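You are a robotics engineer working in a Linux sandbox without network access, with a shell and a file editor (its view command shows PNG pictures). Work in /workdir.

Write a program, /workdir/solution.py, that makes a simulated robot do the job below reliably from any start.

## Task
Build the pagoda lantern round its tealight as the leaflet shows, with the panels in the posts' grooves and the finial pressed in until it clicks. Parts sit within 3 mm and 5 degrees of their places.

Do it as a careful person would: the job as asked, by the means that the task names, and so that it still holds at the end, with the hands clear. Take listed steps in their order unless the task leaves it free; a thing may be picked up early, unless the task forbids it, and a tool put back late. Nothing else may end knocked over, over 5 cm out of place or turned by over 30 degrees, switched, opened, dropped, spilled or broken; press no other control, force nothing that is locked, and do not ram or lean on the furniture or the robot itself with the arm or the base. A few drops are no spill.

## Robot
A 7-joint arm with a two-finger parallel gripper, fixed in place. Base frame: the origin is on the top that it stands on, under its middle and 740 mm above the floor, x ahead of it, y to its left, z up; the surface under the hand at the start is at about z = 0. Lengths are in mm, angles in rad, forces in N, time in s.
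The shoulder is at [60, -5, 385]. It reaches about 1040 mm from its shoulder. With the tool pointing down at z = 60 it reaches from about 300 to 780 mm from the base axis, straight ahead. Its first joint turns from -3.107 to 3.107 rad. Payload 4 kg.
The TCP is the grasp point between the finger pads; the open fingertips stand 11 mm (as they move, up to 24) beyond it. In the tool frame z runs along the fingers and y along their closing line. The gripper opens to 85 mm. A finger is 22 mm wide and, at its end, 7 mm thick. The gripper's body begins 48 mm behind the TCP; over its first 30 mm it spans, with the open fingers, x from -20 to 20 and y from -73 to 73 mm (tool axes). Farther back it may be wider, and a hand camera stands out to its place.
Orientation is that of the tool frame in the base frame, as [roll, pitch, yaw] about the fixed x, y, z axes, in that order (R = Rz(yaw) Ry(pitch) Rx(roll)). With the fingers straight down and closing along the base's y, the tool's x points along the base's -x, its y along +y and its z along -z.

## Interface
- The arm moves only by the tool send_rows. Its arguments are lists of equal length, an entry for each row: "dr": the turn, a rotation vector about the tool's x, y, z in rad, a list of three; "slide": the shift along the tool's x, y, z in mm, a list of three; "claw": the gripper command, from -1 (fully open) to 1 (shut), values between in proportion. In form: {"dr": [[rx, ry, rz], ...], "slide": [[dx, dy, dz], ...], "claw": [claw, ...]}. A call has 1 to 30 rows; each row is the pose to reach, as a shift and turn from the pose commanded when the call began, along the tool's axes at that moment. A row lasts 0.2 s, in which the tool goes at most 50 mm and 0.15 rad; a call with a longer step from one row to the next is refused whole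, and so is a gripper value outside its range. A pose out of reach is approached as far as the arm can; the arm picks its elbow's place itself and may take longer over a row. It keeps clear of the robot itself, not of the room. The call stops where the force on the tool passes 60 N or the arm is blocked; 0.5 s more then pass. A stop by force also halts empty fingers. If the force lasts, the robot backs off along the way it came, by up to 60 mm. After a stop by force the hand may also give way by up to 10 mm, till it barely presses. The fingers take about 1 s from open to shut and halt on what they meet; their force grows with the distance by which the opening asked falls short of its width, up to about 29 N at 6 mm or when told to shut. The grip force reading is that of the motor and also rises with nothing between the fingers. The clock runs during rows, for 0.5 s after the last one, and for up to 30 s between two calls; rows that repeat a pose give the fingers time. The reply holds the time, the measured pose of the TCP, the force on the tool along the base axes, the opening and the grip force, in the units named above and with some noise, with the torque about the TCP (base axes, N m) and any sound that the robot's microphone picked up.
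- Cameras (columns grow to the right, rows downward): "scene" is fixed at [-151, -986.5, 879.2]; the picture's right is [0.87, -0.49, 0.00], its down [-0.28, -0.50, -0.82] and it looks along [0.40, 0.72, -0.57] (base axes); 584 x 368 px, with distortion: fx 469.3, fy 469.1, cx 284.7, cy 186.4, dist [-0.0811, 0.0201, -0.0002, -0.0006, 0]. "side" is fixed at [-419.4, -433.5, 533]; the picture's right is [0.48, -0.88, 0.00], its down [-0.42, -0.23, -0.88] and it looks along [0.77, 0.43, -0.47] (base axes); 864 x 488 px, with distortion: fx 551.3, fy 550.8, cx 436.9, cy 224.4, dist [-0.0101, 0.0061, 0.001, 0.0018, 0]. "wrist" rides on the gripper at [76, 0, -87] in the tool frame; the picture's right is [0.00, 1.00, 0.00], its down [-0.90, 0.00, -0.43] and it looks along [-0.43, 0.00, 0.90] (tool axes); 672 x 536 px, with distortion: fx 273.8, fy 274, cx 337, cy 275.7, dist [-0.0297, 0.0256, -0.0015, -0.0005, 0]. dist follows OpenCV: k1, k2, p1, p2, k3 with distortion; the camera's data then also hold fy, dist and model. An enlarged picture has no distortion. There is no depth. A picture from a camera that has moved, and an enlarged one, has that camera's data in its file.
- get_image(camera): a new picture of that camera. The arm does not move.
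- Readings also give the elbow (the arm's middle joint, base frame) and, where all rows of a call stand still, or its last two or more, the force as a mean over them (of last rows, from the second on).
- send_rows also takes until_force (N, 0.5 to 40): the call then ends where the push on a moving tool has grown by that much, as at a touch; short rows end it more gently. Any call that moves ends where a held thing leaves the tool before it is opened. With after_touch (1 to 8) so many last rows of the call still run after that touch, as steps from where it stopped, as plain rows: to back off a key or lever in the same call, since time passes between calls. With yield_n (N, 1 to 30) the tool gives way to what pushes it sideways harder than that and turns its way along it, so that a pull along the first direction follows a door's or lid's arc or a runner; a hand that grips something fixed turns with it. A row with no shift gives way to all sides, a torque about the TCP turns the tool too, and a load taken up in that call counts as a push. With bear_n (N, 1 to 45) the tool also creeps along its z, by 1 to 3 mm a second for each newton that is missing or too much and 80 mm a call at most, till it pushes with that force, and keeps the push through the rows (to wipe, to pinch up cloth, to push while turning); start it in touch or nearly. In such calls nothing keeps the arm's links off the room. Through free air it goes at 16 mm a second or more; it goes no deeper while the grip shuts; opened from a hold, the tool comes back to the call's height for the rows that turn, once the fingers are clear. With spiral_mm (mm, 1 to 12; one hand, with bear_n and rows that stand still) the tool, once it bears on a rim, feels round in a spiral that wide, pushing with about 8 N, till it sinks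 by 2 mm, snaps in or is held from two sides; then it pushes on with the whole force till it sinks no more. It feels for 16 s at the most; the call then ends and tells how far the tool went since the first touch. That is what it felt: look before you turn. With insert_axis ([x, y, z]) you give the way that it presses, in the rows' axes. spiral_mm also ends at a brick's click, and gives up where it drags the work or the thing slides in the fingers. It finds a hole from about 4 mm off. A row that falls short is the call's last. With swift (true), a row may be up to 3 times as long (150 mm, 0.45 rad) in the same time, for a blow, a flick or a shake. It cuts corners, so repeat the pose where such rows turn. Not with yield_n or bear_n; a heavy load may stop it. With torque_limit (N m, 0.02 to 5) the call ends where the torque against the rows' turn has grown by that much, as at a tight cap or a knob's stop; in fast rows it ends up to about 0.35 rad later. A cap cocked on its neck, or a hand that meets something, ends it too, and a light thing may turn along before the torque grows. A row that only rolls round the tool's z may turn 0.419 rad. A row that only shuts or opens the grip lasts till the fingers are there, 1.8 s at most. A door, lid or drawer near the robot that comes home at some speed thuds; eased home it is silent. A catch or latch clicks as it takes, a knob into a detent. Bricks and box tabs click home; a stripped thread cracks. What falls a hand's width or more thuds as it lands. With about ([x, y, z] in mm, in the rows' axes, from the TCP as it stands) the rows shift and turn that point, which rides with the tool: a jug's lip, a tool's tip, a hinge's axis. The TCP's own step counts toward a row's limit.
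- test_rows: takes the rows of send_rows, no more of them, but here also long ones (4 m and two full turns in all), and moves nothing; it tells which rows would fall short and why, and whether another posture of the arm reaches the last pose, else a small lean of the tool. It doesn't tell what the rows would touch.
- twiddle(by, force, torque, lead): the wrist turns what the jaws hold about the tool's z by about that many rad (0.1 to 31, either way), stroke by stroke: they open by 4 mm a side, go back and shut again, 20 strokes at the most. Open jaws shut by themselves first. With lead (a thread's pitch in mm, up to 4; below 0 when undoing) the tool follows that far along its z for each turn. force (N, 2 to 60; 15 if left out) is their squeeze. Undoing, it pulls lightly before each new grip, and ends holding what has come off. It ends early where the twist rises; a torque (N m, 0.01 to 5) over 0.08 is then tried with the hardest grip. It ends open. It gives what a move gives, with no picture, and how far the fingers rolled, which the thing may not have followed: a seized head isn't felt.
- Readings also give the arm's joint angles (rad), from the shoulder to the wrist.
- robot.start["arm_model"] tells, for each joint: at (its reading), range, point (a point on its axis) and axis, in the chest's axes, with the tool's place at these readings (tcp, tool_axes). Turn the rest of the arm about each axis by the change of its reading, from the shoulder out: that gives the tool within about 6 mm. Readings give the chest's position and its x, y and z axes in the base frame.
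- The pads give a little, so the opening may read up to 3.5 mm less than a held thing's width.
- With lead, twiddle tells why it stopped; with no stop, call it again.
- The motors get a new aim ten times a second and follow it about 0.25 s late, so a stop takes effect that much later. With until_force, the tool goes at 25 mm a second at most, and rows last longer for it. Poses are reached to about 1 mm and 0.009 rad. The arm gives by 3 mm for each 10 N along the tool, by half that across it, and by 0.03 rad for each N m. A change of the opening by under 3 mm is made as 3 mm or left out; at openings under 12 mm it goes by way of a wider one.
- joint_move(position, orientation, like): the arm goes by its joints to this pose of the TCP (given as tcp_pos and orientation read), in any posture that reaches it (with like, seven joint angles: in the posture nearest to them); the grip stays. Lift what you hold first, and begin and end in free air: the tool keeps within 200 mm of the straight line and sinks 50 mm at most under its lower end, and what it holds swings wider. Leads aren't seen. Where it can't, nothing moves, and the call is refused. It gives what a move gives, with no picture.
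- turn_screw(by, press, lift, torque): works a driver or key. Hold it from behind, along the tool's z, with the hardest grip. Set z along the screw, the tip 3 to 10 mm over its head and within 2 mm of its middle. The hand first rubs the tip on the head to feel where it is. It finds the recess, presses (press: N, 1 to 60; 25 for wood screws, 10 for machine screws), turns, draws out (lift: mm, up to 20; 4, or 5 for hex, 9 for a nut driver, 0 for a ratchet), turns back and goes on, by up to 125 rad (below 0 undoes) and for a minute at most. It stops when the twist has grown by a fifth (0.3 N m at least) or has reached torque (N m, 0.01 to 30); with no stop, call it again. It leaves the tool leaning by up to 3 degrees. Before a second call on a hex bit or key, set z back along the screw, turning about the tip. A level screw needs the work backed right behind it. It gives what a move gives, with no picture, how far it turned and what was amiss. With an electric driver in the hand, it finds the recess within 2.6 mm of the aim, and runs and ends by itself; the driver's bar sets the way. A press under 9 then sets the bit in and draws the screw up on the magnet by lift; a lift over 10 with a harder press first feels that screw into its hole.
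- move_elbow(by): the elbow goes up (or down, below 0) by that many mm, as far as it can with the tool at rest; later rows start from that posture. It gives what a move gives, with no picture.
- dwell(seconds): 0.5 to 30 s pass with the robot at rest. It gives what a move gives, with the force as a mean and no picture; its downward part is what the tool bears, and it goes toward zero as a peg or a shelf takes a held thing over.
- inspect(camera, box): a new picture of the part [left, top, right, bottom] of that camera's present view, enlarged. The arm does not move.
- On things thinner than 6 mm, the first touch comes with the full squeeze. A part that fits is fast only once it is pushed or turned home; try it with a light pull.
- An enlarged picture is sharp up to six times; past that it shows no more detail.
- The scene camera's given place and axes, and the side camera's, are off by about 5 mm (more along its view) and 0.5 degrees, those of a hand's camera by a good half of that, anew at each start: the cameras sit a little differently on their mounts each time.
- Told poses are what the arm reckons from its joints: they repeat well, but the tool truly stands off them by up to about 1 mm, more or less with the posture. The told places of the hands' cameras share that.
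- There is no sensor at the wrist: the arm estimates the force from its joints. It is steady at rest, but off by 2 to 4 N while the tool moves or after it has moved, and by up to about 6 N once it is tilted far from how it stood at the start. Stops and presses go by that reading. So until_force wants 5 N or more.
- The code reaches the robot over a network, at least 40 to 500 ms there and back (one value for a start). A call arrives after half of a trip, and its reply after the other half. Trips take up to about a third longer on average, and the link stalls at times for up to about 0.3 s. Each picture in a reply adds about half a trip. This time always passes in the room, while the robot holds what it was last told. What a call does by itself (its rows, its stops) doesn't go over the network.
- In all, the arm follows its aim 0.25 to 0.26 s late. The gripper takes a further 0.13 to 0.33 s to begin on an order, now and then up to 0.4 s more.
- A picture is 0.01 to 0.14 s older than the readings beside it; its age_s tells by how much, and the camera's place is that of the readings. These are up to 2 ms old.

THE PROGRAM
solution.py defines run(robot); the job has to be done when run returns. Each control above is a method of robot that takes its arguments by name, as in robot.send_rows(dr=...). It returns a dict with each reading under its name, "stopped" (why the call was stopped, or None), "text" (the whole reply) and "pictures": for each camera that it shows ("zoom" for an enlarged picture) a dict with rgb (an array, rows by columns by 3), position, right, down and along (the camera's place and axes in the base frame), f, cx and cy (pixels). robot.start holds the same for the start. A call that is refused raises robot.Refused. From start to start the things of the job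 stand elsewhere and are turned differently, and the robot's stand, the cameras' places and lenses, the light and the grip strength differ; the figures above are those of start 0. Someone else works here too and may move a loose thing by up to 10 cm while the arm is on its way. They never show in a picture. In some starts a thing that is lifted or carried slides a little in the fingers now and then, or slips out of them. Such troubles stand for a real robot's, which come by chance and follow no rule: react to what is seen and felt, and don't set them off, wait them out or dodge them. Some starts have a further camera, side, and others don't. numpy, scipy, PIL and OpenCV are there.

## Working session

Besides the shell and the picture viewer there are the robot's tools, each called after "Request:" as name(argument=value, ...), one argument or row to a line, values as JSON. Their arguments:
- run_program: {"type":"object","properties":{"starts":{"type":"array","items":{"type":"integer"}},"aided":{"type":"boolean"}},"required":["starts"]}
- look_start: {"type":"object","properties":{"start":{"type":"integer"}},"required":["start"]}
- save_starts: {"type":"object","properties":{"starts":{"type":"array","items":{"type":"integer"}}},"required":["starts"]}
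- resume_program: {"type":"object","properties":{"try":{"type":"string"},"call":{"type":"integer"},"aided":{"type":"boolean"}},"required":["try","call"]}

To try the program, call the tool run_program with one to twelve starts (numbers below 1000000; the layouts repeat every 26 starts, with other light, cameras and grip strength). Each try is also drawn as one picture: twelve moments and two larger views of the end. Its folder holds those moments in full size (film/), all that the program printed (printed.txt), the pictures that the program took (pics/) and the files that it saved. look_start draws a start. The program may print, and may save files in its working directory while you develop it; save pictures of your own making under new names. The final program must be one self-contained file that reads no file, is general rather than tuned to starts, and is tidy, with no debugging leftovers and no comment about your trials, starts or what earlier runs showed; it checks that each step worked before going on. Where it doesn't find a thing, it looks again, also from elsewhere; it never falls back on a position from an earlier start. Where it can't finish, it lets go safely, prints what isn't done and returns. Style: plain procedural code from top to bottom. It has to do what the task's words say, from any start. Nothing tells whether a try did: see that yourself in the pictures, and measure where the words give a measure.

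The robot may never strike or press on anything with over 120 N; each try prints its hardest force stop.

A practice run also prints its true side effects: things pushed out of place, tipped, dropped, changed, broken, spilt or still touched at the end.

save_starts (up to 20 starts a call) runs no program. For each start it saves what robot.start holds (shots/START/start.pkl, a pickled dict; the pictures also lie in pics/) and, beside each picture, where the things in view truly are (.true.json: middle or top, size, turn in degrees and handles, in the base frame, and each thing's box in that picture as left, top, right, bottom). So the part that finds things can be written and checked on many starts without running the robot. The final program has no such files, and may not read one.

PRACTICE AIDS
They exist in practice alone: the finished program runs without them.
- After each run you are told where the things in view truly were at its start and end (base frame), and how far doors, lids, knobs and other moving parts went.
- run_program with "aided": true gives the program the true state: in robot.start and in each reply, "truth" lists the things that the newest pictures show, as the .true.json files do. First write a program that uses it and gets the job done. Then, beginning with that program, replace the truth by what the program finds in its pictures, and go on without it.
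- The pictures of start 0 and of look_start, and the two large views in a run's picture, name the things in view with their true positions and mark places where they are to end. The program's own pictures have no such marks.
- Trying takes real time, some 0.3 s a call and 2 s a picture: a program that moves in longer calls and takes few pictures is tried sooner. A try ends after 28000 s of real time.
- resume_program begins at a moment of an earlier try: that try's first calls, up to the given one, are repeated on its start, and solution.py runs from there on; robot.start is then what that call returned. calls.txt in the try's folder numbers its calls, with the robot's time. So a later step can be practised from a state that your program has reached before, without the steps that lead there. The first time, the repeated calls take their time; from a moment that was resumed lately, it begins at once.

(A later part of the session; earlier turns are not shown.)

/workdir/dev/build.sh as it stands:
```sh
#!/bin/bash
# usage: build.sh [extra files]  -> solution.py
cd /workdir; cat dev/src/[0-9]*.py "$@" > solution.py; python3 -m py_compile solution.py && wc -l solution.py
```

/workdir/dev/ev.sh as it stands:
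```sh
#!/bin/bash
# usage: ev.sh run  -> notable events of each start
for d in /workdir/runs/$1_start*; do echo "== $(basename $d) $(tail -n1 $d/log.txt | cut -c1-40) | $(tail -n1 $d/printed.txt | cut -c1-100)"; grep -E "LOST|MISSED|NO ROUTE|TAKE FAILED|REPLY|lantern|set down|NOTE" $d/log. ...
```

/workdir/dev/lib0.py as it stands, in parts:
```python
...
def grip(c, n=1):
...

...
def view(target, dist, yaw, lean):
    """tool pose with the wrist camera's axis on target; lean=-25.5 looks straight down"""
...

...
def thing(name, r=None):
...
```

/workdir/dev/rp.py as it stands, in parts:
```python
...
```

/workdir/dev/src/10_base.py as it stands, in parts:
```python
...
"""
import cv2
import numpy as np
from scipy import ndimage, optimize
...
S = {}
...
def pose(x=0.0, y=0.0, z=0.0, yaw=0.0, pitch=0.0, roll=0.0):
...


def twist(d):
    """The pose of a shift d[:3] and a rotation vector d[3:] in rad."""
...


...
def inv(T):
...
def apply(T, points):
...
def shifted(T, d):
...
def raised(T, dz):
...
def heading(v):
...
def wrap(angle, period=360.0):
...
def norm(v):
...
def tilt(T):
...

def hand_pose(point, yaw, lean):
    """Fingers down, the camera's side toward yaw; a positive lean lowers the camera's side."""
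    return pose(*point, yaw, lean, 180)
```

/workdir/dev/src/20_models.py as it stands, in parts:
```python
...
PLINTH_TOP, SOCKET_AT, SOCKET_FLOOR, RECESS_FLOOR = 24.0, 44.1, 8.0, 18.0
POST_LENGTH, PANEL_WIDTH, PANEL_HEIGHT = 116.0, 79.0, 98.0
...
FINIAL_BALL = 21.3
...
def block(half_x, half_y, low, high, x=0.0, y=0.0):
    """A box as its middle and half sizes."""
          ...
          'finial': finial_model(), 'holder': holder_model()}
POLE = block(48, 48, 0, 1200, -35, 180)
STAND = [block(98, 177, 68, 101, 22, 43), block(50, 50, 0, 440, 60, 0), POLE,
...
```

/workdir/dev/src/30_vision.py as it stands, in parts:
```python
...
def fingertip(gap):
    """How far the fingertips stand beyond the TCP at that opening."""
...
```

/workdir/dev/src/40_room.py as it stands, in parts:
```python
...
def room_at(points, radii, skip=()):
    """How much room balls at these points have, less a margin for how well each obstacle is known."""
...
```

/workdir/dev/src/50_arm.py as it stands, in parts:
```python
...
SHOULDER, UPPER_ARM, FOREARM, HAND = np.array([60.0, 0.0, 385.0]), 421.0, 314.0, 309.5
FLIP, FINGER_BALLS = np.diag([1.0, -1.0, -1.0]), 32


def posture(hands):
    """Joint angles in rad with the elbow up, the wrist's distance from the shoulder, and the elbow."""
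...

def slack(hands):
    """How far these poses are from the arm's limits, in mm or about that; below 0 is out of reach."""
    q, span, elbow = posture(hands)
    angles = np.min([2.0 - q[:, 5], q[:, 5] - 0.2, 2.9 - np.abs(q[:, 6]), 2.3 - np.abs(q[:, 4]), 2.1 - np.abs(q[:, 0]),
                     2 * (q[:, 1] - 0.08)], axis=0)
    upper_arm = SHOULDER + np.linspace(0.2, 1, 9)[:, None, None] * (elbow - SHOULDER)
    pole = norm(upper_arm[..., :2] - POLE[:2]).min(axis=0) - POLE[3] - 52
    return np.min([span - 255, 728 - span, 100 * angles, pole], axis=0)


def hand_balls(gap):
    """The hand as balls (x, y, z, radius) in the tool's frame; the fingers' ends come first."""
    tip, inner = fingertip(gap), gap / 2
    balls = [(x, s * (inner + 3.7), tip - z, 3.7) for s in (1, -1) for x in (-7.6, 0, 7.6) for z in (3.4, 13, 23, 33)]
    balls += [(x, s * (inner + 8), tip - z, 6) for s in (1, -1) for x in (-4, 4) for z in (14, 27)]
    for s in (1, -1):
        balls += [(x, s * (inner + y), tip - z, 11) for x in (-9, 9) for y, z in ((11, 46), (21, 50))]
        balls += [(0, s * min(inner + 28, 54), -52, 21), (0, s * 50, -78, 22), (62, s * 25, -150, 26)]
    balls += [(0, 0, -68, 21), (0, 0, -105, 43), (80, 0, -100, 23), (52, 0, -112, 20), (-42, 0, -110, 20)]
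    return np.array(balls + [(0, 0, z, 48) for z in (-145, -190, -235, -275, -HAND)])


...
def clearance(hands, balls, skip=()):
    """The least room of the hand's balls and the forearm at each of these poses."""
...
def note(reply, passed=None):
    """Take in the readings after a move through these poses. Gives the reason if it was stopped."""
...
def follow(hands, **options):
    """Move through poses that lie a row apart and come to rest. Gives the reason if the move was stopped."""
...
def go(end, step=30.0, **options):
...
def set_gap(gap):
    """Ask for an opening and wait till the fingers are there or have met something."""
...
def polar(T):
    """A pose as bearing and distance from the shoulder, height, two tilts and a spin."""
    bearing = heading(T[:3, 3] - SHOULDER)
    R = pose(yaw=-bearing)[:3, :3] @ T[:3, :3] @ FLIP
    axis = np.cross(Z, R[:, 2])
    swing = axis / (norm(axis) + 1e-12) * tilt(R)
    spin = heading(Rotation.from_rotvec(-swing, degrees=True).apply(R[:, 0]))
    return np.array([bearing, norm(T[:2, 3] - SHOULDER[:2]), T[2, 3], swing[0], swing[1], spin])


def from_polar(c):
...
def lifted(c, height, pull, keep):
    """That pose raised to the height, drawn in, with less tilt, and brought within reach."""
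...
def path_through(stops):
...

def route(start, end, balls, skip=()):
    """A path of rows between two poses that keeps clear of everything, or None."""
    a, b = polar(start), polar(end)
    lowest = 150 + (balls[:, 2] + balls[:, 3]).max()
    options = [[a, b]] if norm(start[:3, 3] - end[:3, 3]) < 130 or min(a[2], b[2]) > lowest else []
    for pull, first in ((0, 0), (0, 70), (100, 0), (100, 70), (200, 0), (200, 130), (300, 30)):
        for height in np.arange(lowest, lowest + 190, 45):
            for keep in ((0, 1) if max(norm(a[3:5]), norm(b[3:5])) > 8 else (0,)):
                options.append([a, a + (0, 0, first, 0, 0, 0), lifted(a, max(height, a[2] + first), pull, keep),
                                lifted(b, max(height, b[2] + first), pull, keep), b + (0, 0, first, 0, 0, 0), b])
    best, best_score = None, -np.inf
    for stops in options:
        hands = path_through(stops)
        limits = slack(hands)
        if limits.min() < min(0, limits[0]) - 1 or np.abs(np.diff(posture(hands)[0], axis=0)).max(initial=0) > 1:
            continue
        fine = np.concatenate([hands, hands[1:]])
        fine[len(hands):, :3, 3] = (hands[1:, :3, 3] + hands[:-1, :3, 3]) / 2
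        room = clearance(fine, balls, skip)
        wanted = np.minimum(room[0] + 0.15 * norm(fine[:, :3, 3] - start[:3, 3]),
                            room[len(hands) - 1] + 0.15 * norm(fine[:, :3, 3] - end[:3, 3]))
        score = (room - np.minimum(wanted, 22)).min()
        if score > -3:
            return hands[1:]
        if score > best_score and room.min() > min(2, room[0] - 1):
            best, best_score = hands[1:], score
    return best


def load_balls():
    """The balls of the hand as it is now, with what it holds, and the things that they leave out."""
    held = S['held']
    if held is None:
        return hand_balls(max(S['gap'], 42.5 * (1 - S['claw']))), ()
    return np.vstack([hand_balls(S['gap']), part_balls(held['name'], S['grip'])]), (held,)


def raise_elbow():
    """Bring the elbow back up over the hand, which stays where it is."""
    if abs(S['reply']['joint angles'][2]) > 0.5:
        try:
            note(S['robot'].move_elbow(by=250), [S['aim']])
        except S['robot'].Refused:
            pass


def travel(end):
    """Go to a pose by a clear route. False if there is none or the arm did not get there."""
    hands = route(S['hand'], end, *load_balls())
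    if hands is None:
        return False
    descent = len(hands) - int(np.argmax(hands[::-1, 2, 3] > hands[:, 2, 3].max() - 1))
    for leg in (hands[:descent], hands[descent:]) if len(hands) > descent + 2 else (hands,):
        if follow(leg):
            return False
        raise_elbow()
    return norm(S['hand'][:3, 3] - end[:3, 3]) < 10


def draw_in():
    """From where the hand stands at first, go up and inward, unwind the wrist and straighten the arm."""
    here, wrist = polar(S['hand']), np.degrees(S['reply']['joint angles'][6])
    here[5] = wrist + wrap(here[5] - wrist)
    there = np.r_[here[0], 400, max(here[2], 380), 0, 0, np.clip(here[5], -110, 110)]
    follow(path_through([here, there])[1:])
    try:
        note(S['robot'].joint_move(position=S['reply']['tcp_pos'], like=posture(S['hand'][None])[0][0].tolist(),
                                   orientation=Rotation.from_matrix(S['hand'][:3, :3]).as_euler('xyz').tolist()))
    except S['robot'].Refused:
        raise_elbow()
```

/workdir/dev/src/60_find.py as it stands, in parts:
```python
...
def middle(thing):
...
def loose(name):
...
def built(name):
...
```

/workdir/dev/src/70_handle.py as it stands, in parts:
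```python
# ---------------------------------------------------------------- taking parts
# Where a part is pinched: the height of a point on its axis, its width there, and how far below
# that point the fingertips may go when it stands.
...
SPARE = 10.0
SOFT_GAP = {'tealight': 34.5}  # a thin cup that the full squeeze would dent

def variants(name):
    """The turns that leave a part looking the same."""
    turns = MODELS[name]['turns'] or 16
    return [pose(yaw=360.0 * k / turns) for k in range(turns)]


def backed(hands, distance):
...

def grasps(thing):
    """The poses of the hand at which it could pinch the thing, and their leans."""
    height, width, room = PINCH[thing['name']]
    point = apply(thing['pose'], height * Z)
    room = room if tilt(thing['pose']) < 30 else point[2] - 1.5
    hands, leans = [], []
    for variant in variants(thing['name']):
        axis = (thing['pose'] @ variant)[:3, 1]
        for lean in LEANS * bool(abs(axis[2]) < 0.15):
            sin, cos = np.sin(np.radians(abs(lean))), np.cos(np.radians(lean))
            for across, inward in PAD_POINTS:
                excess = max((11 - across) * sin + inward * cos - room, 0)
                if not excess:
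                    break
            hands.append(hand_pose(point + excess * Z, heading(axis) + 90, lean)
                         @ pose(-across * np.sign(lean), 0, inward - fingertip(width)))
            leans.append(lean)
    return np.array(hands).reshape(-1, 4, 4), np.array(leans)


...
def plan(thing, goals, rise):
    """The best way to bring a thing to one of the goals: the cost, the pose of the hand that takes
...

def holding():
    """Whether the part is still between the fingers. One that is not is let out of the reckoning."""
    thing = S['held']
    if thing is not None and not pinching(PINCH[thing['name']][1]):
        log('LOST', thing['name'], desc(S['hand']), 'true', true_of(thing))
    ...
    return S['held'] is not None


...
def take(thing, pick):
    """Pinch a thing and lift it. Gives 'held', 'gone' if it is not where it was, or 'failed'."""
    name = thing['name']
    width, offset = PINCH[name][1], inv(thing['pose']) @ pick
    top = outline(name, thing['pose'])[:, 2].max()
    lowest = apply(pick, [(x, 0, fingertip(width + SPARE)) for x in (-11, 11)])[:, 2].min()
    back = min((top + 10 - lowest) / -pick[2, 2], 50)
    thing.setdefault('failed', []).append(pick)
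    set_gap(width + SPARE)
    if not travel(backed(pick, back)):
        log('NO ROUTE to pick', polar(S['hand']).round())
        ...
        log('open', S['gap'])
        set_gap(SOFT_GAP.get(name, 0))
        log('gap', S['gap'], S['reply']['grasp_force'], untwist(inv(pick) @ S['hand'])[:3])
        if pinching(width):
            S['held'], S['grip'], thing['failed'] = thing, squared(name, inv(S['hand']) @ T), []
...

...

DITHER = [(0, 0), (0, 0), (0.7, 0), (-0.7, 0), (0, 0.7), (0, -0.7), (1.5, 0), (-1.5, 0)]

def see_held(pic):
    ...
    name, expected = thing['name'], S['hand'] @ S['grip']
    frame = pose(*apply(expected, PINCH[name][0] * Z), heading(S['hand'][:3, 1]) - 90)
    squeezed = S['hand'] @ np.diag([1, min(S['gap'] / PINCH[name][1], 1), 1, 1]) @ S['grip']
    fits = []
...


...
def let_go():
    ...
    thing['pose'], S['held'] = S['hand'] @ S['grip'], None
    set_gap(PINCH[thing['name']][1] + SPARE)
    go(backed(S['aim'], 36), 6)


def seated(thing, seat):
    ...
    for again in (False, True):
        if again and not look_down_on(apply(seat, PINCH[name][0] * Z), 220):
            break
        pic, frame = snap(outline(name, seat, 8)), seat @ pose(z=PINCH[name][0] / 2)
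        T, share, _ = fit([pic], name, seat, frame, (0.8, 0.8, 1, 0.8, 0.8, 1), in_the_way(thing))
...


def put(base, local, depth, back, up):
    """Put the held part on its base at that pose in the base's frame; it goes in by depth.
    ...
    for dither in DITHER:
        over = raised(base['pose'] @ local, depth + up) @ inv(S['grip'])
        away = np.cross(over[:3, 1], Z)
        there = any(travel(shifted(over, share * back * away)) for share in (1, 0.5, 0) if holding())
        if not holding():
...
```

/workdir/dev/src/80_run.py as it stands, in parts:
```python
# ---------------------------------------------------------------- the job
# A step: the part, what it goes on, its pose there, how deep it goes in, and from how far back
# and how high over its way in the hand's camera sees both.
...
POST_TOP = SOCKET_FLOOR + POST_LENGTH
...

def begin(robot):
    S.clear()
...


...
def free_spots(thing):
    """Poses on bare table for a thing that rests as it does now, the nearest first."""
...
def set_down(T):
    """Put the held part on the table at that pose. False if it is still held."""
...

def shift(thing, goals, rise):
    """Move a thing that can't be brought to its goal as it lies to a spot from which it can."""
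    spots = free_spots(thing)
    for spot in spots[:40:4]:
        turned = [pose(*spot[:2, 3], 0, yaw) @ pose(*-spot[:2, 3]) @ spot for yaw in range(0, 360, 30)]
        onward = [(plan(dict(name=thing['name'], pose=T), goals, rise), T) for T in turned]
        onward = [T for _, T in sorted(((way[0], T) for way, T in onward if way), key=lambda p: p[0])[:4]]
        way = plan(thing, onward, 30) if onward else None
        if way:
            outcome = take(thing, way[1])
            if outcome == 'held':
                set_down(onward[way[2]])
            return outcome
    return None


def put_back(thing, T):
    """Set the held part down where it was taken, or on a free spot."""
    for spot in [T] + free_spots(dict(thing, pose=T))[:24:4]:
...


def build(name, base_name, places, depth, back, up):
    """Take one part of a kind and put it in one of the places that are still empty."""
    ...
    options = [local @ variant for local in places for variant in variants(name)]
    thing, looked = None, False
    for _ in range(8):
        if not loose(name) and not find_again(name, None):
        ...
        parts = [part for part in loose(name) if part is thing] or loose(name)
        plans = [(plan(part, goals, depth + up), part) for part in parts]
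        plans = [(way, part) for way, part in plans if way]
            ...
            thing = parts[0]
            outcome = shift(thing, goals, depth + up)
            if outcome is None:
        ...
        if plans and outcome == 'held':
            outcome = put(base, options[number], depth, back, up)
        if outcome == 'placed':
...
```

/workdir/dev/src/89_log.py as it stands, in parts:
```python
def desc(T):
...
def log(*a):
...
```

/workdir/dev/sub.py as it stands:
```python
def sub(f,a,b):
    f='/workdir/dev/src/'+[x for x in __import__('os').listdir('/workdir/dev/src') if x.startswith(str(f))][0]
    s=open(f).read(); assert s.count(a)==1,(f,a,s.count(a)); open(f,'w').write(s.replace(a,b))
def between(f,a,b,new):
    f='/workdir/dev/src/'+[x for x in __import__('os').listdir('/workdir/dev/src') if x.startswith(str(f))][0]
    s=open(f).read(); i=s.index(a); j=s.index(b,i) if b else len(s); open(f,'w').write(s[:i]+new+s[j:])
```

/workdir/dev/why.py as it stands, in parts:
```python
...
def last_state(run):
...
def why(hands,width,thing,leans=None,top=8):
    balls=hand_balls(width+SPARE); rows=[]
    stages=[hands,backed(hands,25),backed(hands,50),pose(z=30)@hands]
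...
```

View /workdir/out/a.png

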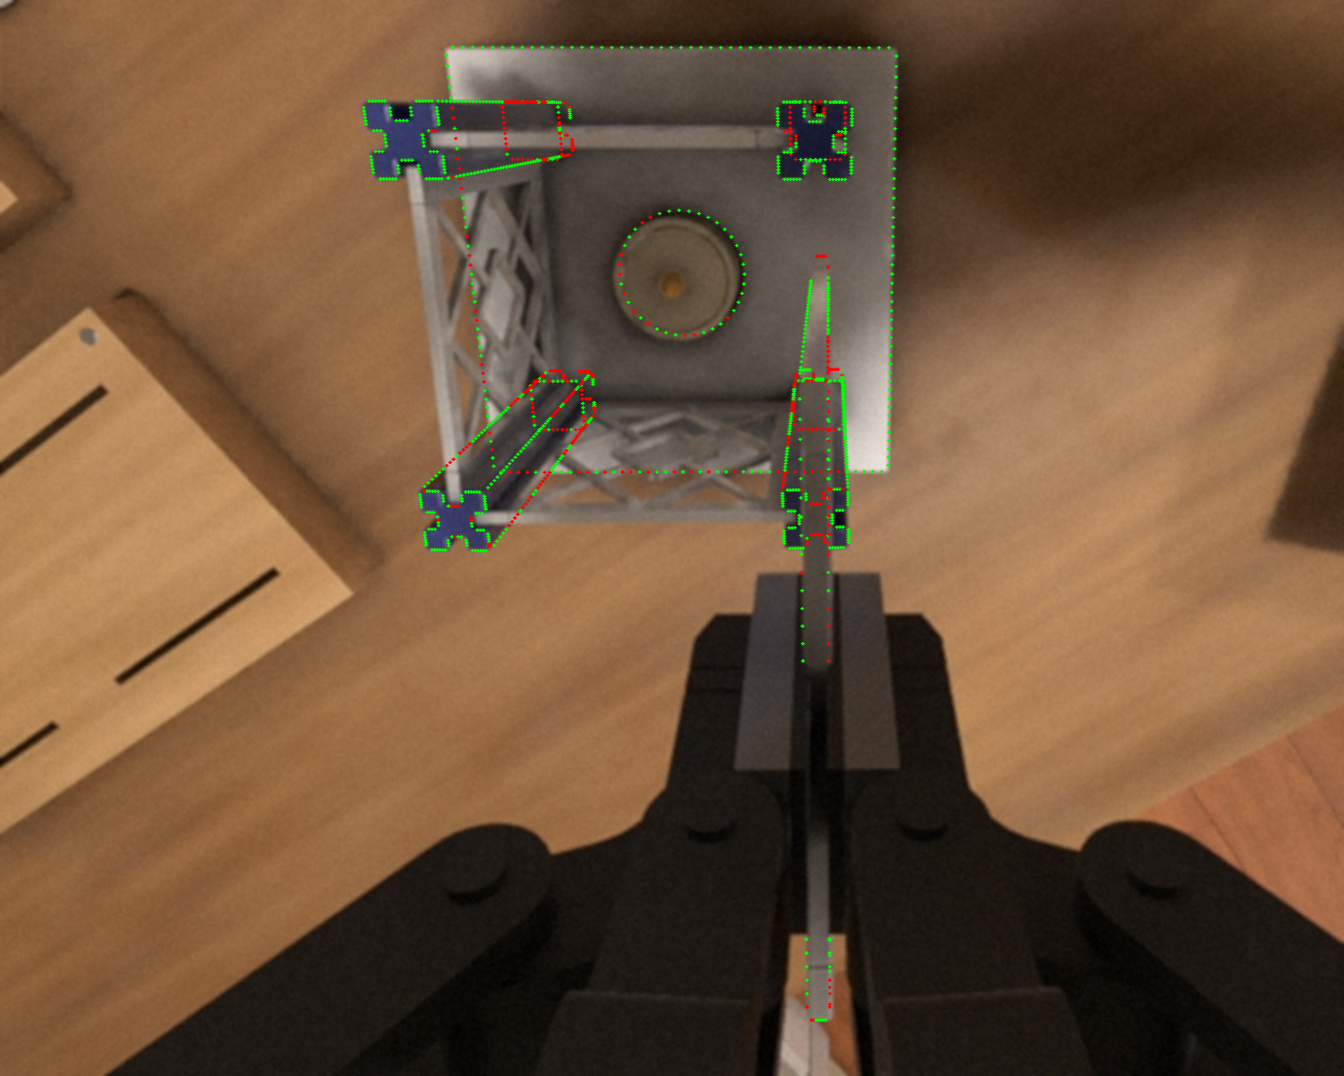

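```bash
cd /workdir; cat > /tmp/p.py <<'EOT'
exec(open('/workdir/dev/why.py').read())
np.set_printoptions(suppress=True,linewidth=200,precision=1)
print(last_state('024_start3'))
t=loose('large roof')[0]; base=built('plinth')[0]
goals=[base['pose']@pose(z=POST_TOP-7)@v for v in variants('large roof')]
c,pick,n=plan(t,goals,32)
S['held']=t; S['grip']=inv(pick)@t['pose']; S['gap']=54
start=raised(pick,30); end=raised(goals[n],32)@inv(S['grip'])
balls,skip=load_balls()
a,b=polar(start),polar(end); print(a,b)
lowest=150+(balls[:,2]+balls[:,3]).max(); print(lowest)
for pull,first in ((0,0),(0,70),(-100,0),(-100,70)):
  for keep in (0,1):
    stops=[a,a+(0,0,first,0,0,0),lifted(a,max(lowest,a[2]+first),pull,keep),lifted(b,max(lowest,b[2]+first),pull,keep),b+(0,0,first,0,0,0),b]
    h=path_through(stops); print(pull,first,keep,stops[2]); print('  slack',slack(h)[:14]); print('  room',clearance(h,balls,skip)[:14])
    i=clearance(h,balls,skip).argmin()
    pts=balls[:,:3]@h[i,:3,:3].T+h[i,:3,3]; rm=room_at(pts,balls[:,3],skip); print('  worst',i,pts[rm.argmin()],rm.min())
print(last_state('024_start10'))
t=loose('finial')[0]; print(desc(t['pose']),[ (x['name'],middle(x).round()) for x in S['things'] if not x.get('built')])
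picks,leans=grasps(t); why(picks,21.6,t,leans,6)
EOT
python3 /tmp/p.py
```

```text
/workdir/runs/024_start3/state_10_253.pkl.gz
plan large roof cost 15.97629120882427 pick [-63. 213.  64.  -9.  22.  22.] place [  3. 373. 181.   1.  24.  -3.]
[-63.4 212.5  94.4  -9.2  22.2  22.5] [  3.1 372.9 213.    1.3  24.1  -3.2]
234.98257738328732
0 0 0 [-63.4 294.  235.   -0.    0.   22.5]
  slack [34.6 35.6 37.1 39.  41.2 43.4 33.2 35.2 37.3 39.4 41.4 43.5 45.5 47.5]
  room [13.7  0.2 14.8 27.7 40.  40.  40.  40.  40.  40.  40.  40.  40.  40. ]
  worst 1 [ 112.2 -139.2   67.1] 0.24904473856041065
0 0 1 [-63.4 212.5 235.   -9.2  22.2  22.5]
  slack [34.6 43.  52.  61.5 71.3 59.2 62.6 66.  69.5 73.  76.6 80.2 83.9 85.2]
  room [ 13.7 -14.2 -12.   10.   36.9  39.3  40.   40.   40.   40.   40.   40.   40.   40. ]
  worst 1 [ 103.6 -124.8   77.4] -14.1592094101253
0 70 0 [-63.4 294.  235.   -0.    0.   22.5]
  slack [34.6 41.5 48.9 56.6 54.5 52.  46.1 33.2 33.6 34.2 34.8 35.4 36.1 36.9]
  room [ 13.7  -9.6 -14.2   1.8  15.9  38.7  40.   40.   40.   40.   40.   40.   40.   40. ]
  worst 2 [ 103.6 -124.8   84.4] -14.152819871118396
0 70 1 [-63.4 212.5 235.   -9.2  22.2  22.5]
  slack [34.6 41.5 48.9 56.6 64.7 70.7 59.2 61.1 63.2 65.4 67.8 70.3 72.9 75.7]
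  room [ 13.7  -9.6 -14.2   1.8  18.5  39.3  39.3  40.   40.   40.   40.   40.   40.   40. ]
  worst 2 [ 103.6 -124.8   84.4] -14.152819871118396
-100 0 0 [-63.4 312.5 235.   -0.    0.   22.5]
  slack [34.6 36.3 38.5 40.8 43.1 45.4 40.  43.2 46.4 49.6 51.6 52.7 53.9 55.1]
  room [13.7  3.  19.4 34.9 40.  40.  40.  40.  40.  40.  40.  40.  40.  40. ]
  worst 22 [600.7 -88.  213.6] -14.0
-100 0 1 [-63.4 312.5 235.   -9.2  22.2  22.5]
  slack [34.6 45.7 56.5 67.  77.  86.8 83.7 82.2 80.6 78.9 77.3 75.5 73.7 71.9]
  room [13.7  0.7 14.  24.9 40.  40.  40.  40.  40.  40.  40.  40.  40.  40. ]
  worst 22 [627.1 -43.1 294. ] -22.972718238830566
-100 70 0 [-63.4 312.5 235.   -0.    0.   22.5]
  slack [34.6 41.5 48.9 56.6 55.4 53.4 50.8 40.  42.  44.1 46.3 48.5 50.8 53.1]
  room [ 13.7  -9.6 -14.2   1.8  18.8  40.   40.   40.   40.   40.   40.   40.   40.   40. ]
  worst 2 [ 103.6 -124.8   84.4] -14.152819871118396
-100 70 1 [-63.4 312.5 235.   -9.2  22.2  22.5]
  slack [34.6 41.5 48.9 56.6 67.4 77.5 87.  83.7 81.4 79.1 76.8 74.4 72.  69.6]
  room [ 13.7  -9.6 -14.2   1.8  22.8  40.   40.   40.   40.   40.   40.   40.   40.   40. ]
  worst 2 [ 103.6 -124.8   84.4] -14.152819871118396
/workdir/runs/024_start10/state_13_309.pkl.gz
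[ 188.9  -31.2   16.3 -180.    75.  -152.4] [('finial', array([209., -20.,  11.])), ('holder', array([ 195., -338.,    8.]))]
[ -7. 155.  28. -14.  20.  34.] 24 reach -2 fingers 7.1 body 5.2 nomap 5.2
[ -6. 156.  28. -18.  27.  34.] 32 reach 19 fingers 7.2 body -5.5 nomap -5.5
[  -7.  155.   28.  -14.   20. -146.] -24 reach -18 fingers 7.1 body 38.1 nomap 38.1
[  -6.  156.   28.  -18.   27. -146.] -32 reach -24 fingers 7.2 body 12.8 nomap 12.8
[  -7.  153.   28.   -9.   13. -145.] -16 reach -25 fingers 7.1 body 29.8 nomap 29.8
[ -7. 153.  28.  -9.  13.  35.] 16 reach -25 fingers 7.1 body 25.1 nomap 25.1
```

```bash
cd /workdir; cat > /tmp/e.py <<'EOT'
exec(open('/workdir/dev/sub.py').read())
sub(20,"POLE = block(48, 48, 0, 1200, -35, 180)","POLE = block(46, 46, 0, 1200, -46, 181)")
between(50,"def slack(hands):","def hand_balls(gap):",'''def slack(hands):
    """How far these poses are from the arm's limits, in mm or about that; below 0 is out of reach."""
    q, span, elbow = posture(hands)
    bent = np.min([2.0 - q[:, 5], q[:, 5] - 0.2, 2.9 - np.abs(q[:, 6]), 2.3 - np.abs(q[:, 4])], axis=0)
    straight = np.minimum(0.7 - q[:, 5], 2.4 - np.abs(wrap(q[:, 4] + q[:, 6], 2 * np.pi)))
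    angles = np.min([np.maximum(bent, np.minimum(straight, 0.1)), 2.1 - np.abs(q[:, 0]), 2 * (q[:, 1] - 0.08)], axis=0)
    upper_arm = SHOULDER + np.linspace(0.2, 1, 9)[:, None, None] * (elbow - SHOULDER)
    pole = norm(upper_arm[..., :2] - POLE[:2]).min(axis=0) - 122
    return np.min([span - 255, 728 - span, 100 * angles, pole], axis=0)


''')
between(50,"def route(start, end, balls, skip=()):","def load_balls():",'''def best_path(options, ends, balls, skip):
    """The first of these lists of stops that keeps ample room, else the best one, and its rating.
    Near the journey's ends a path may be as tight as they are."""
    tight, least = clearance(ends, balls, skip), min(0, slack(ends)[0]) - 1
    best, best_rating = None, -np.inf
    for stops in options:
        hands = path_through(stops)
        if slack(hands).min() < least:
            continue
        fine = np.concatenate([hands, hands[1:]])
        fine[len(hands):, :3, 3] = (hands[1:, :3, 3] + hands[:-1, :3, 3]) / 2
        room = clearance(fine, balls, skip)
        wanted = (tight + 0.15 * norm(fine[:, None, :3, 3] - ends[:, :3, 3])).min(axis=1)
        rating = (room - np.minimum(wanted, 22)).min()
        if rating > best_rating and (room > np.minimum(wanted - 3, 2)).all():
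            best, best_rating = stops, rating
        if best_rating > -3:
            break
    return best, best_rating


def route(start, end, balls, skip=()):
    """A path of rows between two poses that keeps clear of everything, or None."""
    a, b, ends = polar(start), polar(end), np.array([start, end])
    lowest = 150 + (balls[:, 2] + balls[:, 3]).max()
    direct = norm(start[:3, 3] - end[:3, 3]) < 130 or min(a[2], b[2]) > lowest
    best, best_rating = best_path([[a, b]] * bool(direct), ends, balls, skip)
    for height in np.arange(lowest, lowest + 190, 45):
        if best_rating > -3:
            break
        up, down = (best_path([[c, c + step, lifted(c + step, height, pull, keep)] for step in FIRST_STEPS for pull in (0, 100, 200)
                               for keep in (0, 1)[:1 + (norm(c[3:5]) > 8)]], ends, balls, skip)[0] for c in (a, b))
        if up and down:
            detours = [[]] + [[lifted(c, height, pull, 0) for c in (up[-1], down[-1])] for pull in (0, 100, 200, 300)]
            stops, rating = best_path([up + detour + down[::-1] for detour in detours], ends, balls, skip)
            if rating > best_rating:
                best, best_rating = stops, rating
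    return path_through(best + [b])[1:] if best else None


''')
sub(50,"FLIP, FINGER_BALLS = np.diag([1.0, -1.0, -1.0]), 32","""FLIP, FINGER_BALLS = np.diag([1.0, -1.0, -1.0]), 32
FIRST_STEPS = np.pad([(0, 0, 0), (0, 0, 70), (0, 50, 0), (0, 0, 130), (0, -50, 0), (12, 20, 0), (-12, 20, 0)], ((0, 0), (0, 3)))""")
sub(50,"return path_through(best + [b])[1:] if best else None","return path_through(best)[1:] if best else None")
between(50,"def raise_elbow():","def draw_in():",'''def raise_elbow():
    """Bring the elbow back up over the hand, which stays where it is."""
    for _ in range(2):
        turn, _, swing = S['reply']['joint angles'][:3]
        if abs(swing) > 0.5 or (swing > 0.3 and turn > 1.3):
            try:
                note(S['robot'].move_elbow(by=250), [S['aim']])
            except S['robot'].Refused:
                break


def travel(end):
    """Go to a pose by a clear route. False if there is none or the arm did not get there.
    The elbow swings out as the hand spins, so it is raised before the descent, and often near the pole."""
    hands = route(S['hand'], end, *load_balls())
    if hands is None or not len(hands):
        return hands is not None
    q = posture(hands)[0]
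    spun = np.cumsum(np.abs(wrap(np.diff(q[:, 4] + q[:, 6]), 2 * np.pi)) * (q[1:, 0] > 0.9))
    descent = len(hands) - int(np.argmax(hands[::-1, 2, 3] > hands[:, 2, 3].max() - 1))
    cuts = {descent, *(np.flatnonzero(np.diff(spun // 0.8)) + 2)}
    for leg in np.split(hands, sorted(cut for cut in cuts if cut < len(hands) - 2)):
        if follow(leg):
            return False
        raise_elbow()
    return norm(S['hand'][:3, 3] - end[:3, 3]) < 10


''')
sub(50,"there = np.r_[here[0], 400,","there = np.r_[np.clip(here[0], -50, 50), 400,")
# viewing offsets
sub(70,"def put(base, local, depth, back, up):","def put(base, local, depth, view):")
sub(70,'''        over = raised(base['pose'] @ local, depth + up) @ inv(S['grip'])
        away = np.cross(over[:3, 1], Z)
        there = any(travel(shifted(over, share * back * away)) for share in (1, 0.5, 0) if holding())''',
'''        over = raised(base['pose'] @ local, depth + view[2]) @ inv(S['grip'])
        away, outward = np.cross(over[:3, 1], Z), base['pose'][:3, :2] @ local[:2, 3] / SOCKET_AT
        aside = view[0] * away + view[1] * outward
        there = any(travel(shifted(over, share * aside)) for share in (1, 0.5, 0) if holding())''')
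sub(70,"DITHER = [(0, 0), (0, 0), (0.7, 0), (-0.7, 0), (0, 0.7), (0, -0.7), (1.5, 0), (-1.5, 0)]",
 "DITHER = [(0, 0), (0, 0), (1, 0), (-1, 0), (0, 0.8), (0, -0.8), (2, 0), (-2, 0), (3, 0), (-3, 0), (0, 1.6), (0, -1.6)]")
between(80,"# A step: the part","def begin(robot):",'''# A step: the part, what it goes on, its poses there, how deep it goes in, and how far back, outward
# and up from its way in it is held so that the hand's camera sees both clearly.

POSTS = [pose(yaw=90 * k) @ pose(SOCKET_AT, SOCKET_AT, SOCKET_FLOOR) for k in range(4)]
PANELS = [pose(yaw=90 * k) @ pose(0, SOCKET_AT, PLINTH_TOP) for k in range(4)]
POST_TOP = SOCKET_FLOOR + POST_LENGTH
STEPS = ([('tealight', 'plinth', [pose(z=RECESS_FLOOR)], PLINTH_TOP - RECESS_FLOOR, (0, 0, 22))]
         + [('post', 'plinth', POSTS, PLINTH_TOP - SOCKET_FLOOR, (20, 0, 16))] * 4
         + [('panel', 'plinth', PANELS, POST_TOP - PLINTH_TOP, (15, 36, 30))] * 4
         + [('large roof', 'plinth', [pose(z=POST_TOP - 7)], 7, (70, 0, 25)),
            ('upper storey', 'large roof', [pose(z=45)], 9, (10, 0, 22)),
            ('small roof', 'upper storey', [pose(z=43)], 7, (55, 0, 20)),
            ('finial', 'small roof', [pose(z=35)], 10, (0, 0, 16))])


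''')
sub(80,"def build(name, base_name, places, depth, back, up):","def build(name, base_name, places, depth, view):")
sub(80,"    thing, looked = None, False\n","    thing, looked, rise = None, False, depth + view[2]\n")
sub(80,"plan(part, goals, depth + up)","plan(part, goals, rise)")
sub(80,"shift(thing, goals, depth + up)","shift(thing, goals, rise)")
sub(80,"put(base, options[number], depth, back, up)","put(base, options[number], depth, view)")
EOT
python3 /tmp/e.py; dev/build.sh; cat > /tmp/p2.py <<'EOT'
exec(open('/workdir/dev/why.py').read())
import time
np.set_printoptions(suppress=True,linewidth=200,precision=2)
h=from_polar(np.array([(0,150,60,0,t,40) for t in (10,20,25,30,40,50)]+[(0,150,60,10,t,40) for t in (10,20,25,30,40,50)],float))
q=posture(h)[0]; print(np.c_[q,wrap(q[:,4]+q[:,6],2*np.pi),slack(h)])
print(last_state('024_start3'))
t=loose('large roof')[0]; base=built('plinth')[0]
goals=[base['pose']@pose(z=POST_TOP-7)@v for v in variants('large roof')]
c,pick,n=plan(t,goals,32)
S['held']=t; S['grip']=inv(pick)@t['pose']; S['gap']=54
start=raised(pick,30); end=raised(goals[n],32)@inv(S['grip'])
t0=time.time(); r=route(start,end,*load_balls()); print(time.time()-t0,len(r)); print(np.array([polar(T) for T in r[:6]]),clearance(r,*load_balls()))
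print(last_state('024_start10'))
t=loose('finial')[0]
picks,leans=grasps(t); why(picks,21.6,t,leans,6)
EOT
python3 /tmp/p2.py
```

```text
1765 solution.py
[[ -0.     0.87   0.     2.66  -3.14   0.21  -2.44   0.7  -50.26]
 [  0.     0.86   0.     2.48  -0.     0.14   0.7    0.7    3.13]
 [  0.     0.89   0.     2.4   -0.     0.29   0.7    0.7   10.  ]
 [  0.     0.92   0.     2.32   0.     0.43   0.7    0.7   22.87]
 [  0.     1.     0.     2.16   0.     0.68   0.7    0.7   47.83]
 [  0.     1.11   0.     2.     0.     0.91   0.7    0.7   70.54]
 [ -0.26   0.88   0.     2.63  -2.48   0.2   -2.82   0.98 -43.15]
 [ -0.2    0.88   0.     2.47  -0.51   0.2    1.43   0.91   8.56]
 [ -0.18   0.9    0.     2.38  -0.28   0.33   1.16   0.89  13.05]
 [ -0.17   0.93   0.     2.3   -0.18   0.46   1.05   0.87  25.87]
 [ -0.14   1.02   0.     2.15  -0.11   0.7    0.95   0.84  49.9 ]
 [ -0.12   1.12   0.     1.99  -0.07   0.92   0.89   0.82  72.13]]
/workdir/runs/024_start3/state_10_253.pkl.gz
plan large roof cost 15.97629120882427 pick [-63. 213.  64.  -9.  22.  22.] place [  3. 373. 181.   1.  24.  -3.]
2.062537431716919 25
[[-63.44 237.54  94.43  -9.18  22.17  22.5 ]
 [-63.44 262.54  94.43  -9.18  22.17  22.5 ]
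 [-63.44 268.82 122.54  -7.35  17.74  22.5 ]
 [-63.44 275.1  150.65  -5.51  13.3   22.5 ]
 [-63.44 281.39 178.76  -3.67   8.87  22.5 ]
 [-63.44 287.67 206.87  -1.84   4.43  22.5 ]] [ 8.62 11.75 33.13 40.   40.   40.   40.   40.   40.   40.   40.   40.   40.   40.   40.   35.99 27.54 27.7  27.68 26.89 26.85 26.38 25.48 25.41 26.31]
/workdir/runs/024_start10/state_13_309.pkl.gz
[ -7. 155.  28. -14.  20.  34.] 24 reach 10 fingers 7.1 body 5.2 nomap 5.2
[ -6. 156.  28. -18.  27.  34.] 32 reach 19 fingers 7.2 body -5.5 nomap -5.5
[  -7.  155.   28.  -14.   20. -146.] -24 reach -18 fingers 7.1 body 38.1 nomap 38.1
[  -6.  156.   28.  -18.   27. -146.] -32 reach -24 fingers 7.2 body 12.8 nomap 12.8
[  -7.  153.   28.   -9.   13. -145.] -16 reach -25 fingers 7.1 body 29.8 nomap 29.8
[ -7. 153.  28.  -9.  13.  35.] 16 reach -25 fingers 7.1 body 25.1 nomap 25.1
```

```bash
cd /workdir; cat > /tmp/e.py <<'EOT'
exec(open('/workdir/dev/sub.py').read())
between(70,"# Where a part is pinched","def variants(name):",'''# A pinch: the point on the part between the pads, how far below it the fingertips may go when the
# part stands, the part's width there, and the openings asked before and for the grip. The
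# tealight is a thin cup that the full squeeze would dent.

Pinch = namedtuple('Pinch', 'point room width opening grip')
PINCH = {'tealight': Pinch(13 * Z, 5.5, 38, 48, 34.5), 'post': Pinch(103 * Z, 30, 16, 26, 0),
         'panel': Pinch(86 * Z, 30, 3, 13, 0), 'large roof': Pinch(49 * Z, 7.5, 54, 64, 0),
         'upper storey': Pinch(38 * Z, 20, 42, 52, 0), 'small roof': Pinch(40 * Z, 7, 24, 34, 0),
         'finial': Pinch(FINIAL_BALL * Z, 10, 21.6, 44, 0)}
LEANS = (0, 8, -8, 16, -16, 22, -22, 28, -28, 34, -34, 40, -40, 46, -46, 52, -52, 58, -58)
PAD_POINTS = [(0, inward) for inward in np.arange(11, 4, -0.5)] + [(across, 4.5) for across in range(1, 9)]


''')
between(70,"def grasps(thing):","def holding():",'''def grasps(thing, skews):
    """The poses of the hand at which it could pinch the thing, the thing's poses in the hand, and
    how unhandy each is. A light thing that is pinched at a skew turns square to the pads."""
    pinch = PINCH[thing['name']]
    point = apply(thing['pose'], pinch.point)
    room = pinch.room if tilt(thing['pose']) < 30 else point[2] - 1.5
    hands, grips, costs = [], [], []
    for skew, variant in product(skews, variants(thing['name'])):
        T = pose(*point, skew) @ pose(*-point) @ thing['pose']
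        axis = (T @ variant)[:3, 1]
        for lean in LEANS * bool(abs(axis[2]) < 0.15):
            sin, cos = np.sin(np.radians(abs(lean))), np.cos(np.radians(lean))
            for across, inward in PAD_POINTS:
                excess = max((11 - across) * sin + inward * cos - room, 0)
                if not excess:
                    break
            hands.append(hand_pose(point + excess * Z, heading(axis) + 90, lean)
                         @ pose(-across * np.sign(lean), 0, inward - fingertip(pinch.width)))
            grips.append(inv(hands[-1]) @ T)
            costs.append(0.3 * abs(lean) + 0.5 * abs(skew))
    return np.array(hands).reshape(-1, 4, 4), np.array(grips).reshape(-1, 4, 4), np.array(costs)


def trouble(hands, thing, rise):
    """How awkward it is to work on the thing at each of these poses and to leave; infinite where it can't be done."""
    cost, pinch = np.full(len(hands), np.inf), PINCH[thing['name']]
    stages = [hands, backed(hands, 25), backed(hands, 50), pose(z=rise) @ hands]
    reach = np.min([slack(stage) for stage in stages], axis=0)
    good, balls = reach > 0, hand_balls(pinch.opening)
    if good.any():
        tips = np.vstack([balls[:FINGER_BALLS], hand_balls(pinch.width)[:FINGER_BALLS]])
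        fingers = np.min([clearance(stage[good], tips, (thing,)) for stage in stages], axis=0)
        body = np.min([clearance(stage[good], balls[FINGER_BALLS:], (thing,)) for stage in stages], axis=0)
        spin = np.degrees(np.abs(posture(hands[good])[0][:, 6]))
        cost[good] = np.where((fingers > 0.3) & (body > 2), 0.4 * np.maximum(30 - reach[good], 0) + 0.02 * spin
                              + np.maximum(16 - body, 0) + np.maximum(6 - fingers, 0), np.inf)
    return cost


def picks_of(thing, skews=(0,)):
    """Those grasps that can be made where the thing is, with their whole cost."""
    picks, grips, cost = grasps(thing, skews)
    if len(picks):
        cost += trouble(picks, thing, 30)
    for failed in thing.get('failed', ()):
        cost += 25 * (norm((picks[:, :3, :3] - failed[:3, :3]).reshape(-1, 9)) < 0.45)
    return picks[cost < np.inf], grips[cost < np.inf], cost[cost < np.inf]


def plan(thing, goals, rise, skews=(0,)):
    """The best way to bring a thing to one of the goals: the cost, the pose of the hand that takes
    it, and the goal's number. None if there is no way."""
    picks, grips, cost = picks_of(thing, skews)
    if not len(picks):
        log('plan', thing['name'], 'no grasp')
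        return None
    places = (np.array(goals)[None] @ inv(grips)[:, None]).reshape(-1, 4, 4)
    slant = np.degrees(np.arccos(np.clip(-places[:, 2, 2], -1, 1)))
    cost = np.repeat(cost, len(goals)) + trouble(places, thing, rise) + 0.3 * slant + 0.3 * np.maximum(slant - 60, 0)
    best = int(cost.argmin())
    log('plan', thing['name'], 'cost', cost[best], 'pick', polar(picks[best // len(goals)]).round(), 'place', polar(places[best]).round())
    return (cost[best], picks[best // len(goals)], best % len(goals)) if cost[best] < np.inf else None


def squared(name, grip):
    """The pose in the hand that a part takes when the pads shut on it."""
    point = apply(grip, PINCH[name].point)
    axis = max(((grip @ variant)[:3, 1] for variant in variants(name)), key=lambda a: a[1])
    return pose(point[0], 0, point[2]) @ twist(np.r_[0, 0, 0, turn_between(axis, Y)]) @ pose(*-point) @ grip


def pinching(name):
    width = PINCH[name].width
    return max(width - 4, 1.2) < S['gap'] < width + 2 and S['reply']['grasp_force'] > 2.5


''')
sub(70,"not pinching(PINCH[thing['name']][1])","not pinching(thing['name'])")
sub(70,"    width, offset = PINCH[name][1], inv(thing['pose']) @ pick\n","    pinch, offset = PINCH[name], inv(thing['pose']) @ pick\n")
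sub(70,"fingertip(width + SPARE)) for x","fingertip(pinch.opening)) for x")
sub(70,"    set_gap(width + SPARE)\n    if not travel","    set_gap(pinch.opening)\n    if not travel")
sub(70,"set_gap(SOFT_GAP.get(name, 0))","set_gap(pinch.grip)")
sub(70,"if pinching(width):","if pinching(name):")
sub(70,"    set_gap(width + SPARE)\n    go(backed(pick, back), 10)","    set_gap(pinch.opening)\n    go(backed(pick, back), 10)")
sub(70,"apply(expected, PINCH[name][0] * Z)","apply(expected, PINCH[name].point)")
sub(70,"S['gap'] / PINCH[name][1]","S['gap'] / PINCH[name].width")
sub(70,"set_gap(PINCH[thing['name']][1] + SPARE)","set_gap(PINCH[thing['name']].opening)")
sub(70,"apply(seat, PINCH[name][0] * Z)","apply(seat, PINCH[name].point)")
sub(70,"seat @ pose(z=PINCH[name][0] / 2)","seat @ pose(*PINCH[name].point / 2)")
sub(10,"import cv2\n","from collections import namedtuple\nfrom itertools import product\n\nimport cv2\n")
sub(10,"def hand_pose(",'''def turn_between(a, b):
    """The rotation vector that takes one unit vector to another."""
    axis = np.cross(a, b)
    return axis / (norm(axis) + 1e-12) * np.arctan2(norm(axis), a @ b)


def hand_pose(''')
sub(50,'''    axis = np.cross(Z, R[:, 2])
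    swing = axis / (norm(axis) + 1e-12) * tilt(R)
''','''    swing = np.degrees(turn_between(Z, R[:, 2]))
''')
between(80,"def shift(thing, goals, rise):","def put_back(",'''def shift(thing, goals, rise):
    """Move a thing that can't be brought to its goal as it lies to a spot from which it can."""
    skews = (0, 22, -22, 45, -45) if thing['name'] == 'finial' else (0,)
    for spot in free_spots(thing)[:60:4] if len(picks_of(thing, skews)[0]) else ():
        turned = [pose(*spot[:2, 3], 0, yaw) @ pose(*-spot[:2, 3]) @ spot for yaw in range(0, 360, 30)]
        there = dict(thing)
        onward = [(plan(dict(there, pose=T, failed=()), goals, rise), T) for T in turned]
        onward = [T for _, T in sorted(((way[0], T) for way, T in onward if way), key=lambda p: p[0])[:5]]
        way = plan(thing, onward, 30, skews) if onward else None
        if way:
            outcome = take(thing, way[1])
            if outcome == 'held':
                set_down(onward[way[2]])
            return outcome
    return None


''')
sub(80,"        there = dict(thing)\n","")
sub(80,"plan(dict(there, pose=T, failed=()), goals, rise)","plan(dict(name=thing['name'], pose=T), goals, rise)")
EOT
python3 /tmp/e.py; grep -n "SPARE\|PINCH\[[a-z]*\]\[" dev/src/*.py; dev/build.sh; sed -i 's/hand_balls(width+SPARE)/hand_balls(PINCH[thing["name"]].opening)/' dev/why.py; cat > /tmp/p2.py <<'EOT'
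exec(open('/workdir/dev/why.py').read())
np.set_printoptions(suppress=True,linewidth=200,precision=2)
print(last_state('024_start10'))
t=loose('finial')[0]
p,g,c=picks_of(t,(0,22,-22,45,-45))
for i in np.argsort(c)[:5]: print(polar(p[i]).round(),c[i].round(1))
EOT
python3 /tmp/p2.py
```

```text
1781 solution.py
/workdir/runs/024_start10/state_13_309.pkl.gz
[ -7. 154.  28. -12.  18.  34.] 23.5
[ -8. 155.  28.  -5.  21.  13.] 25.9
[ -8. 158.  28.  -6.  27.  13.] 28.9
[ -9. 158.  28.   5.  34.  -8.] 33.3
[ -9. 160.  27.   6.  40.  -8.] 34.5
```

Request:
run_program(
  starts=[2,10],
  aided=true,
)

```text
start 2: the program ran to its end; ended at 800 s after 357 calls; force stops 0; side effects: none; picture: runs/026_start2/film.png
truly, at the start (base frame, mm): lantern plinth middle [348.0, 153.0, 12.0], turned -79.0 degrees; battery tealight middle [165.0, -152.0, 17.0], turned 157.0 degrees; grooved post middle [704.0, 287.0, 66.0], turned -135.0 degrees; fretwork panel middle [581.0, 390.0, 57.0], turned -135.0 degrees; grooved post middle [666.0, 249.0, 66.0], turned -135.0 degrees; fretwork panel middle [501.0, 310.0, 57.0], turned -135.0 degrees; grooved post middle [628.0, 211.0, 66.0], turned -135.0 degrees; fretwork panel middle [637.0, 333.0, 57.0], turned -135.0 degrees; grooved post middle [590.0, 173.0, 66.0], turned -135.0 degrees; fretwork panel middle [558.0, 254.0, 57.0], turned -135.0 degrees; large roof middle [426.0, -51.0, 27.0], turned 50.0 degrees; upper storey middle [208.0, -428.0, 25.0], turned -38.0 degrees; small roof middle [4.0, -290.0, 23.0], turned -13.0 degrees; brass finial middle [178.0, -368.0, 10.0], turned 174.0 degrees; leaflet middle [784.0, 152.0, 133.0], turned -144.0 degrees
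truly, at the end (base frame, mm): lantern plinth middle [348.0, 153.0, 12.0], turned -79.0 degrees; battery tealight middle [349.0, 153.0, 35.0], turned -124.0 degrees; grooved post middle [297.0, 188.0, 66.0], turned 101.0 degrees; grooved post middle [314.0, 101.0, 66.0], turned 102.0 degrees; fretwork panel middle [341.0, 196.0, 73.0], turned -169.0 degrees; grooved post middle [383.0, 205.0, 66.0], turned 101.0 degrees; fretwork panel middle [392.0, 162.0, 73.0], turned -79.0 degrees; grooved post middle [400.0, 118.0, 66.0], turned 101.0 degrees; fretwork panel middle [358.0, 109.0, 73.0], turned -169.0 degrees; large roof middle [348.0, 153.0, 144.0], turned 101.0 degrees; upper storey middle [348.0, 153.0, 187.0], turned 12.0 degrees; small roof middle [348.0, 153.0, 228.0], turned 11.0 degrees; brass finial middle [348.0, 153.0, 264.0], turned -95.0 degrees
The lantern is built and the finial clicked.

start 10: the program ran to its end; ended at 798 s after 346 calls; force stops 0; side effects: none; picture: runs/026_start10/film.png
truly, at the start (base frame, mm): lantern plinth middle [460.0, 69.0, 12.0], turned 47.0 degrees; battery tealight middle [271.0, -426.0, 17.0], turned 100.0 degrees; grooved post middle [704.0, 216.0, 66.0], turned -135.0 degrees; fretwork panel middle [581.0, 319.0, 57.0], turned -135.0 degrees; grooved post middle [666.0, 178.0, 66.0], turned -135.0 degrees; fretwork panel middle [501.0, 240.0, 57.0], turned -135.0 degrees; grooved post middle [628.0, 140.0, 66.0], turned -135.0 degrees; fretwork panel middle [637.0, 262.0, 57.0], turned -135.0 degrees; grooved post middle [590.0, 102.0, 66.0], turned -135.0 degrees; fretwork panel middle [558.0, 183.0, 57.0], turned -135.0 degrees; large roof middle [144.0, -202.0, 27.0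], turned -133.0 degrees; upper storey middle [280.0, -326.0, 25.0], turned 50.0 degrees; small roof middle [32.0, -320.0, 23.0], turned -145.0 degrees; brass finial middle [210.0, -21.0, 10.0], turned 73.0 degrees
truly, at the end (base frame, mm): lantern plinth middle [460.0, 69.0, 12.0], turned 47.0 degrees; battery tealight middle [460.0, 69.0, 35.0], turned 170.0 degrees; grooved post middle [458.0, 132.0, 66.0], turned -133.0 degrees; fretwork panel middle [494.0, 39.0, 73.0], turned -133.0 degrees; grooved post middle [398.0, 67.0, 66.0], turned -134.0 degrees; fretwork panel middle [491.0, 102.0, 73.0], turned 137.0 degrees; grooved post middle [463.0, 7.0, 66.0], turned 137.0 degrees; fretwork panel middle [428.0, 99.0, 73.0], turned -133.0 degrees; grooved post middle [523.0, 72.0, 66.0], turned -133.0 degrees; fretwork panel middle [430.0, 36.0, 73.0], turned 137.0 degrees; large roof middle [461.0, 69.0, 144.0], turned -43.0 degrees; upper storey middle [461.0, 69.0, 187.0], turned 137.0 degrees; small roof middle [461.0, 69.0, 228.0], turned -43.0 degrees; brass finial middle [461.0, 69.0, 264.0], turned -103.0 degrees
The lantern is built and the finial clicked.
```

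```bash
cd /workdir; dev/ev.sh 026; cp solution.py dev/good_026.py
```

```text
== 026_start10 [346 798 52] END rss 424 | The lantern is built and the finial clicked.
== 026_start2 [357 800 47] END rss 430 | The lantern is built and the finial clicked.
```

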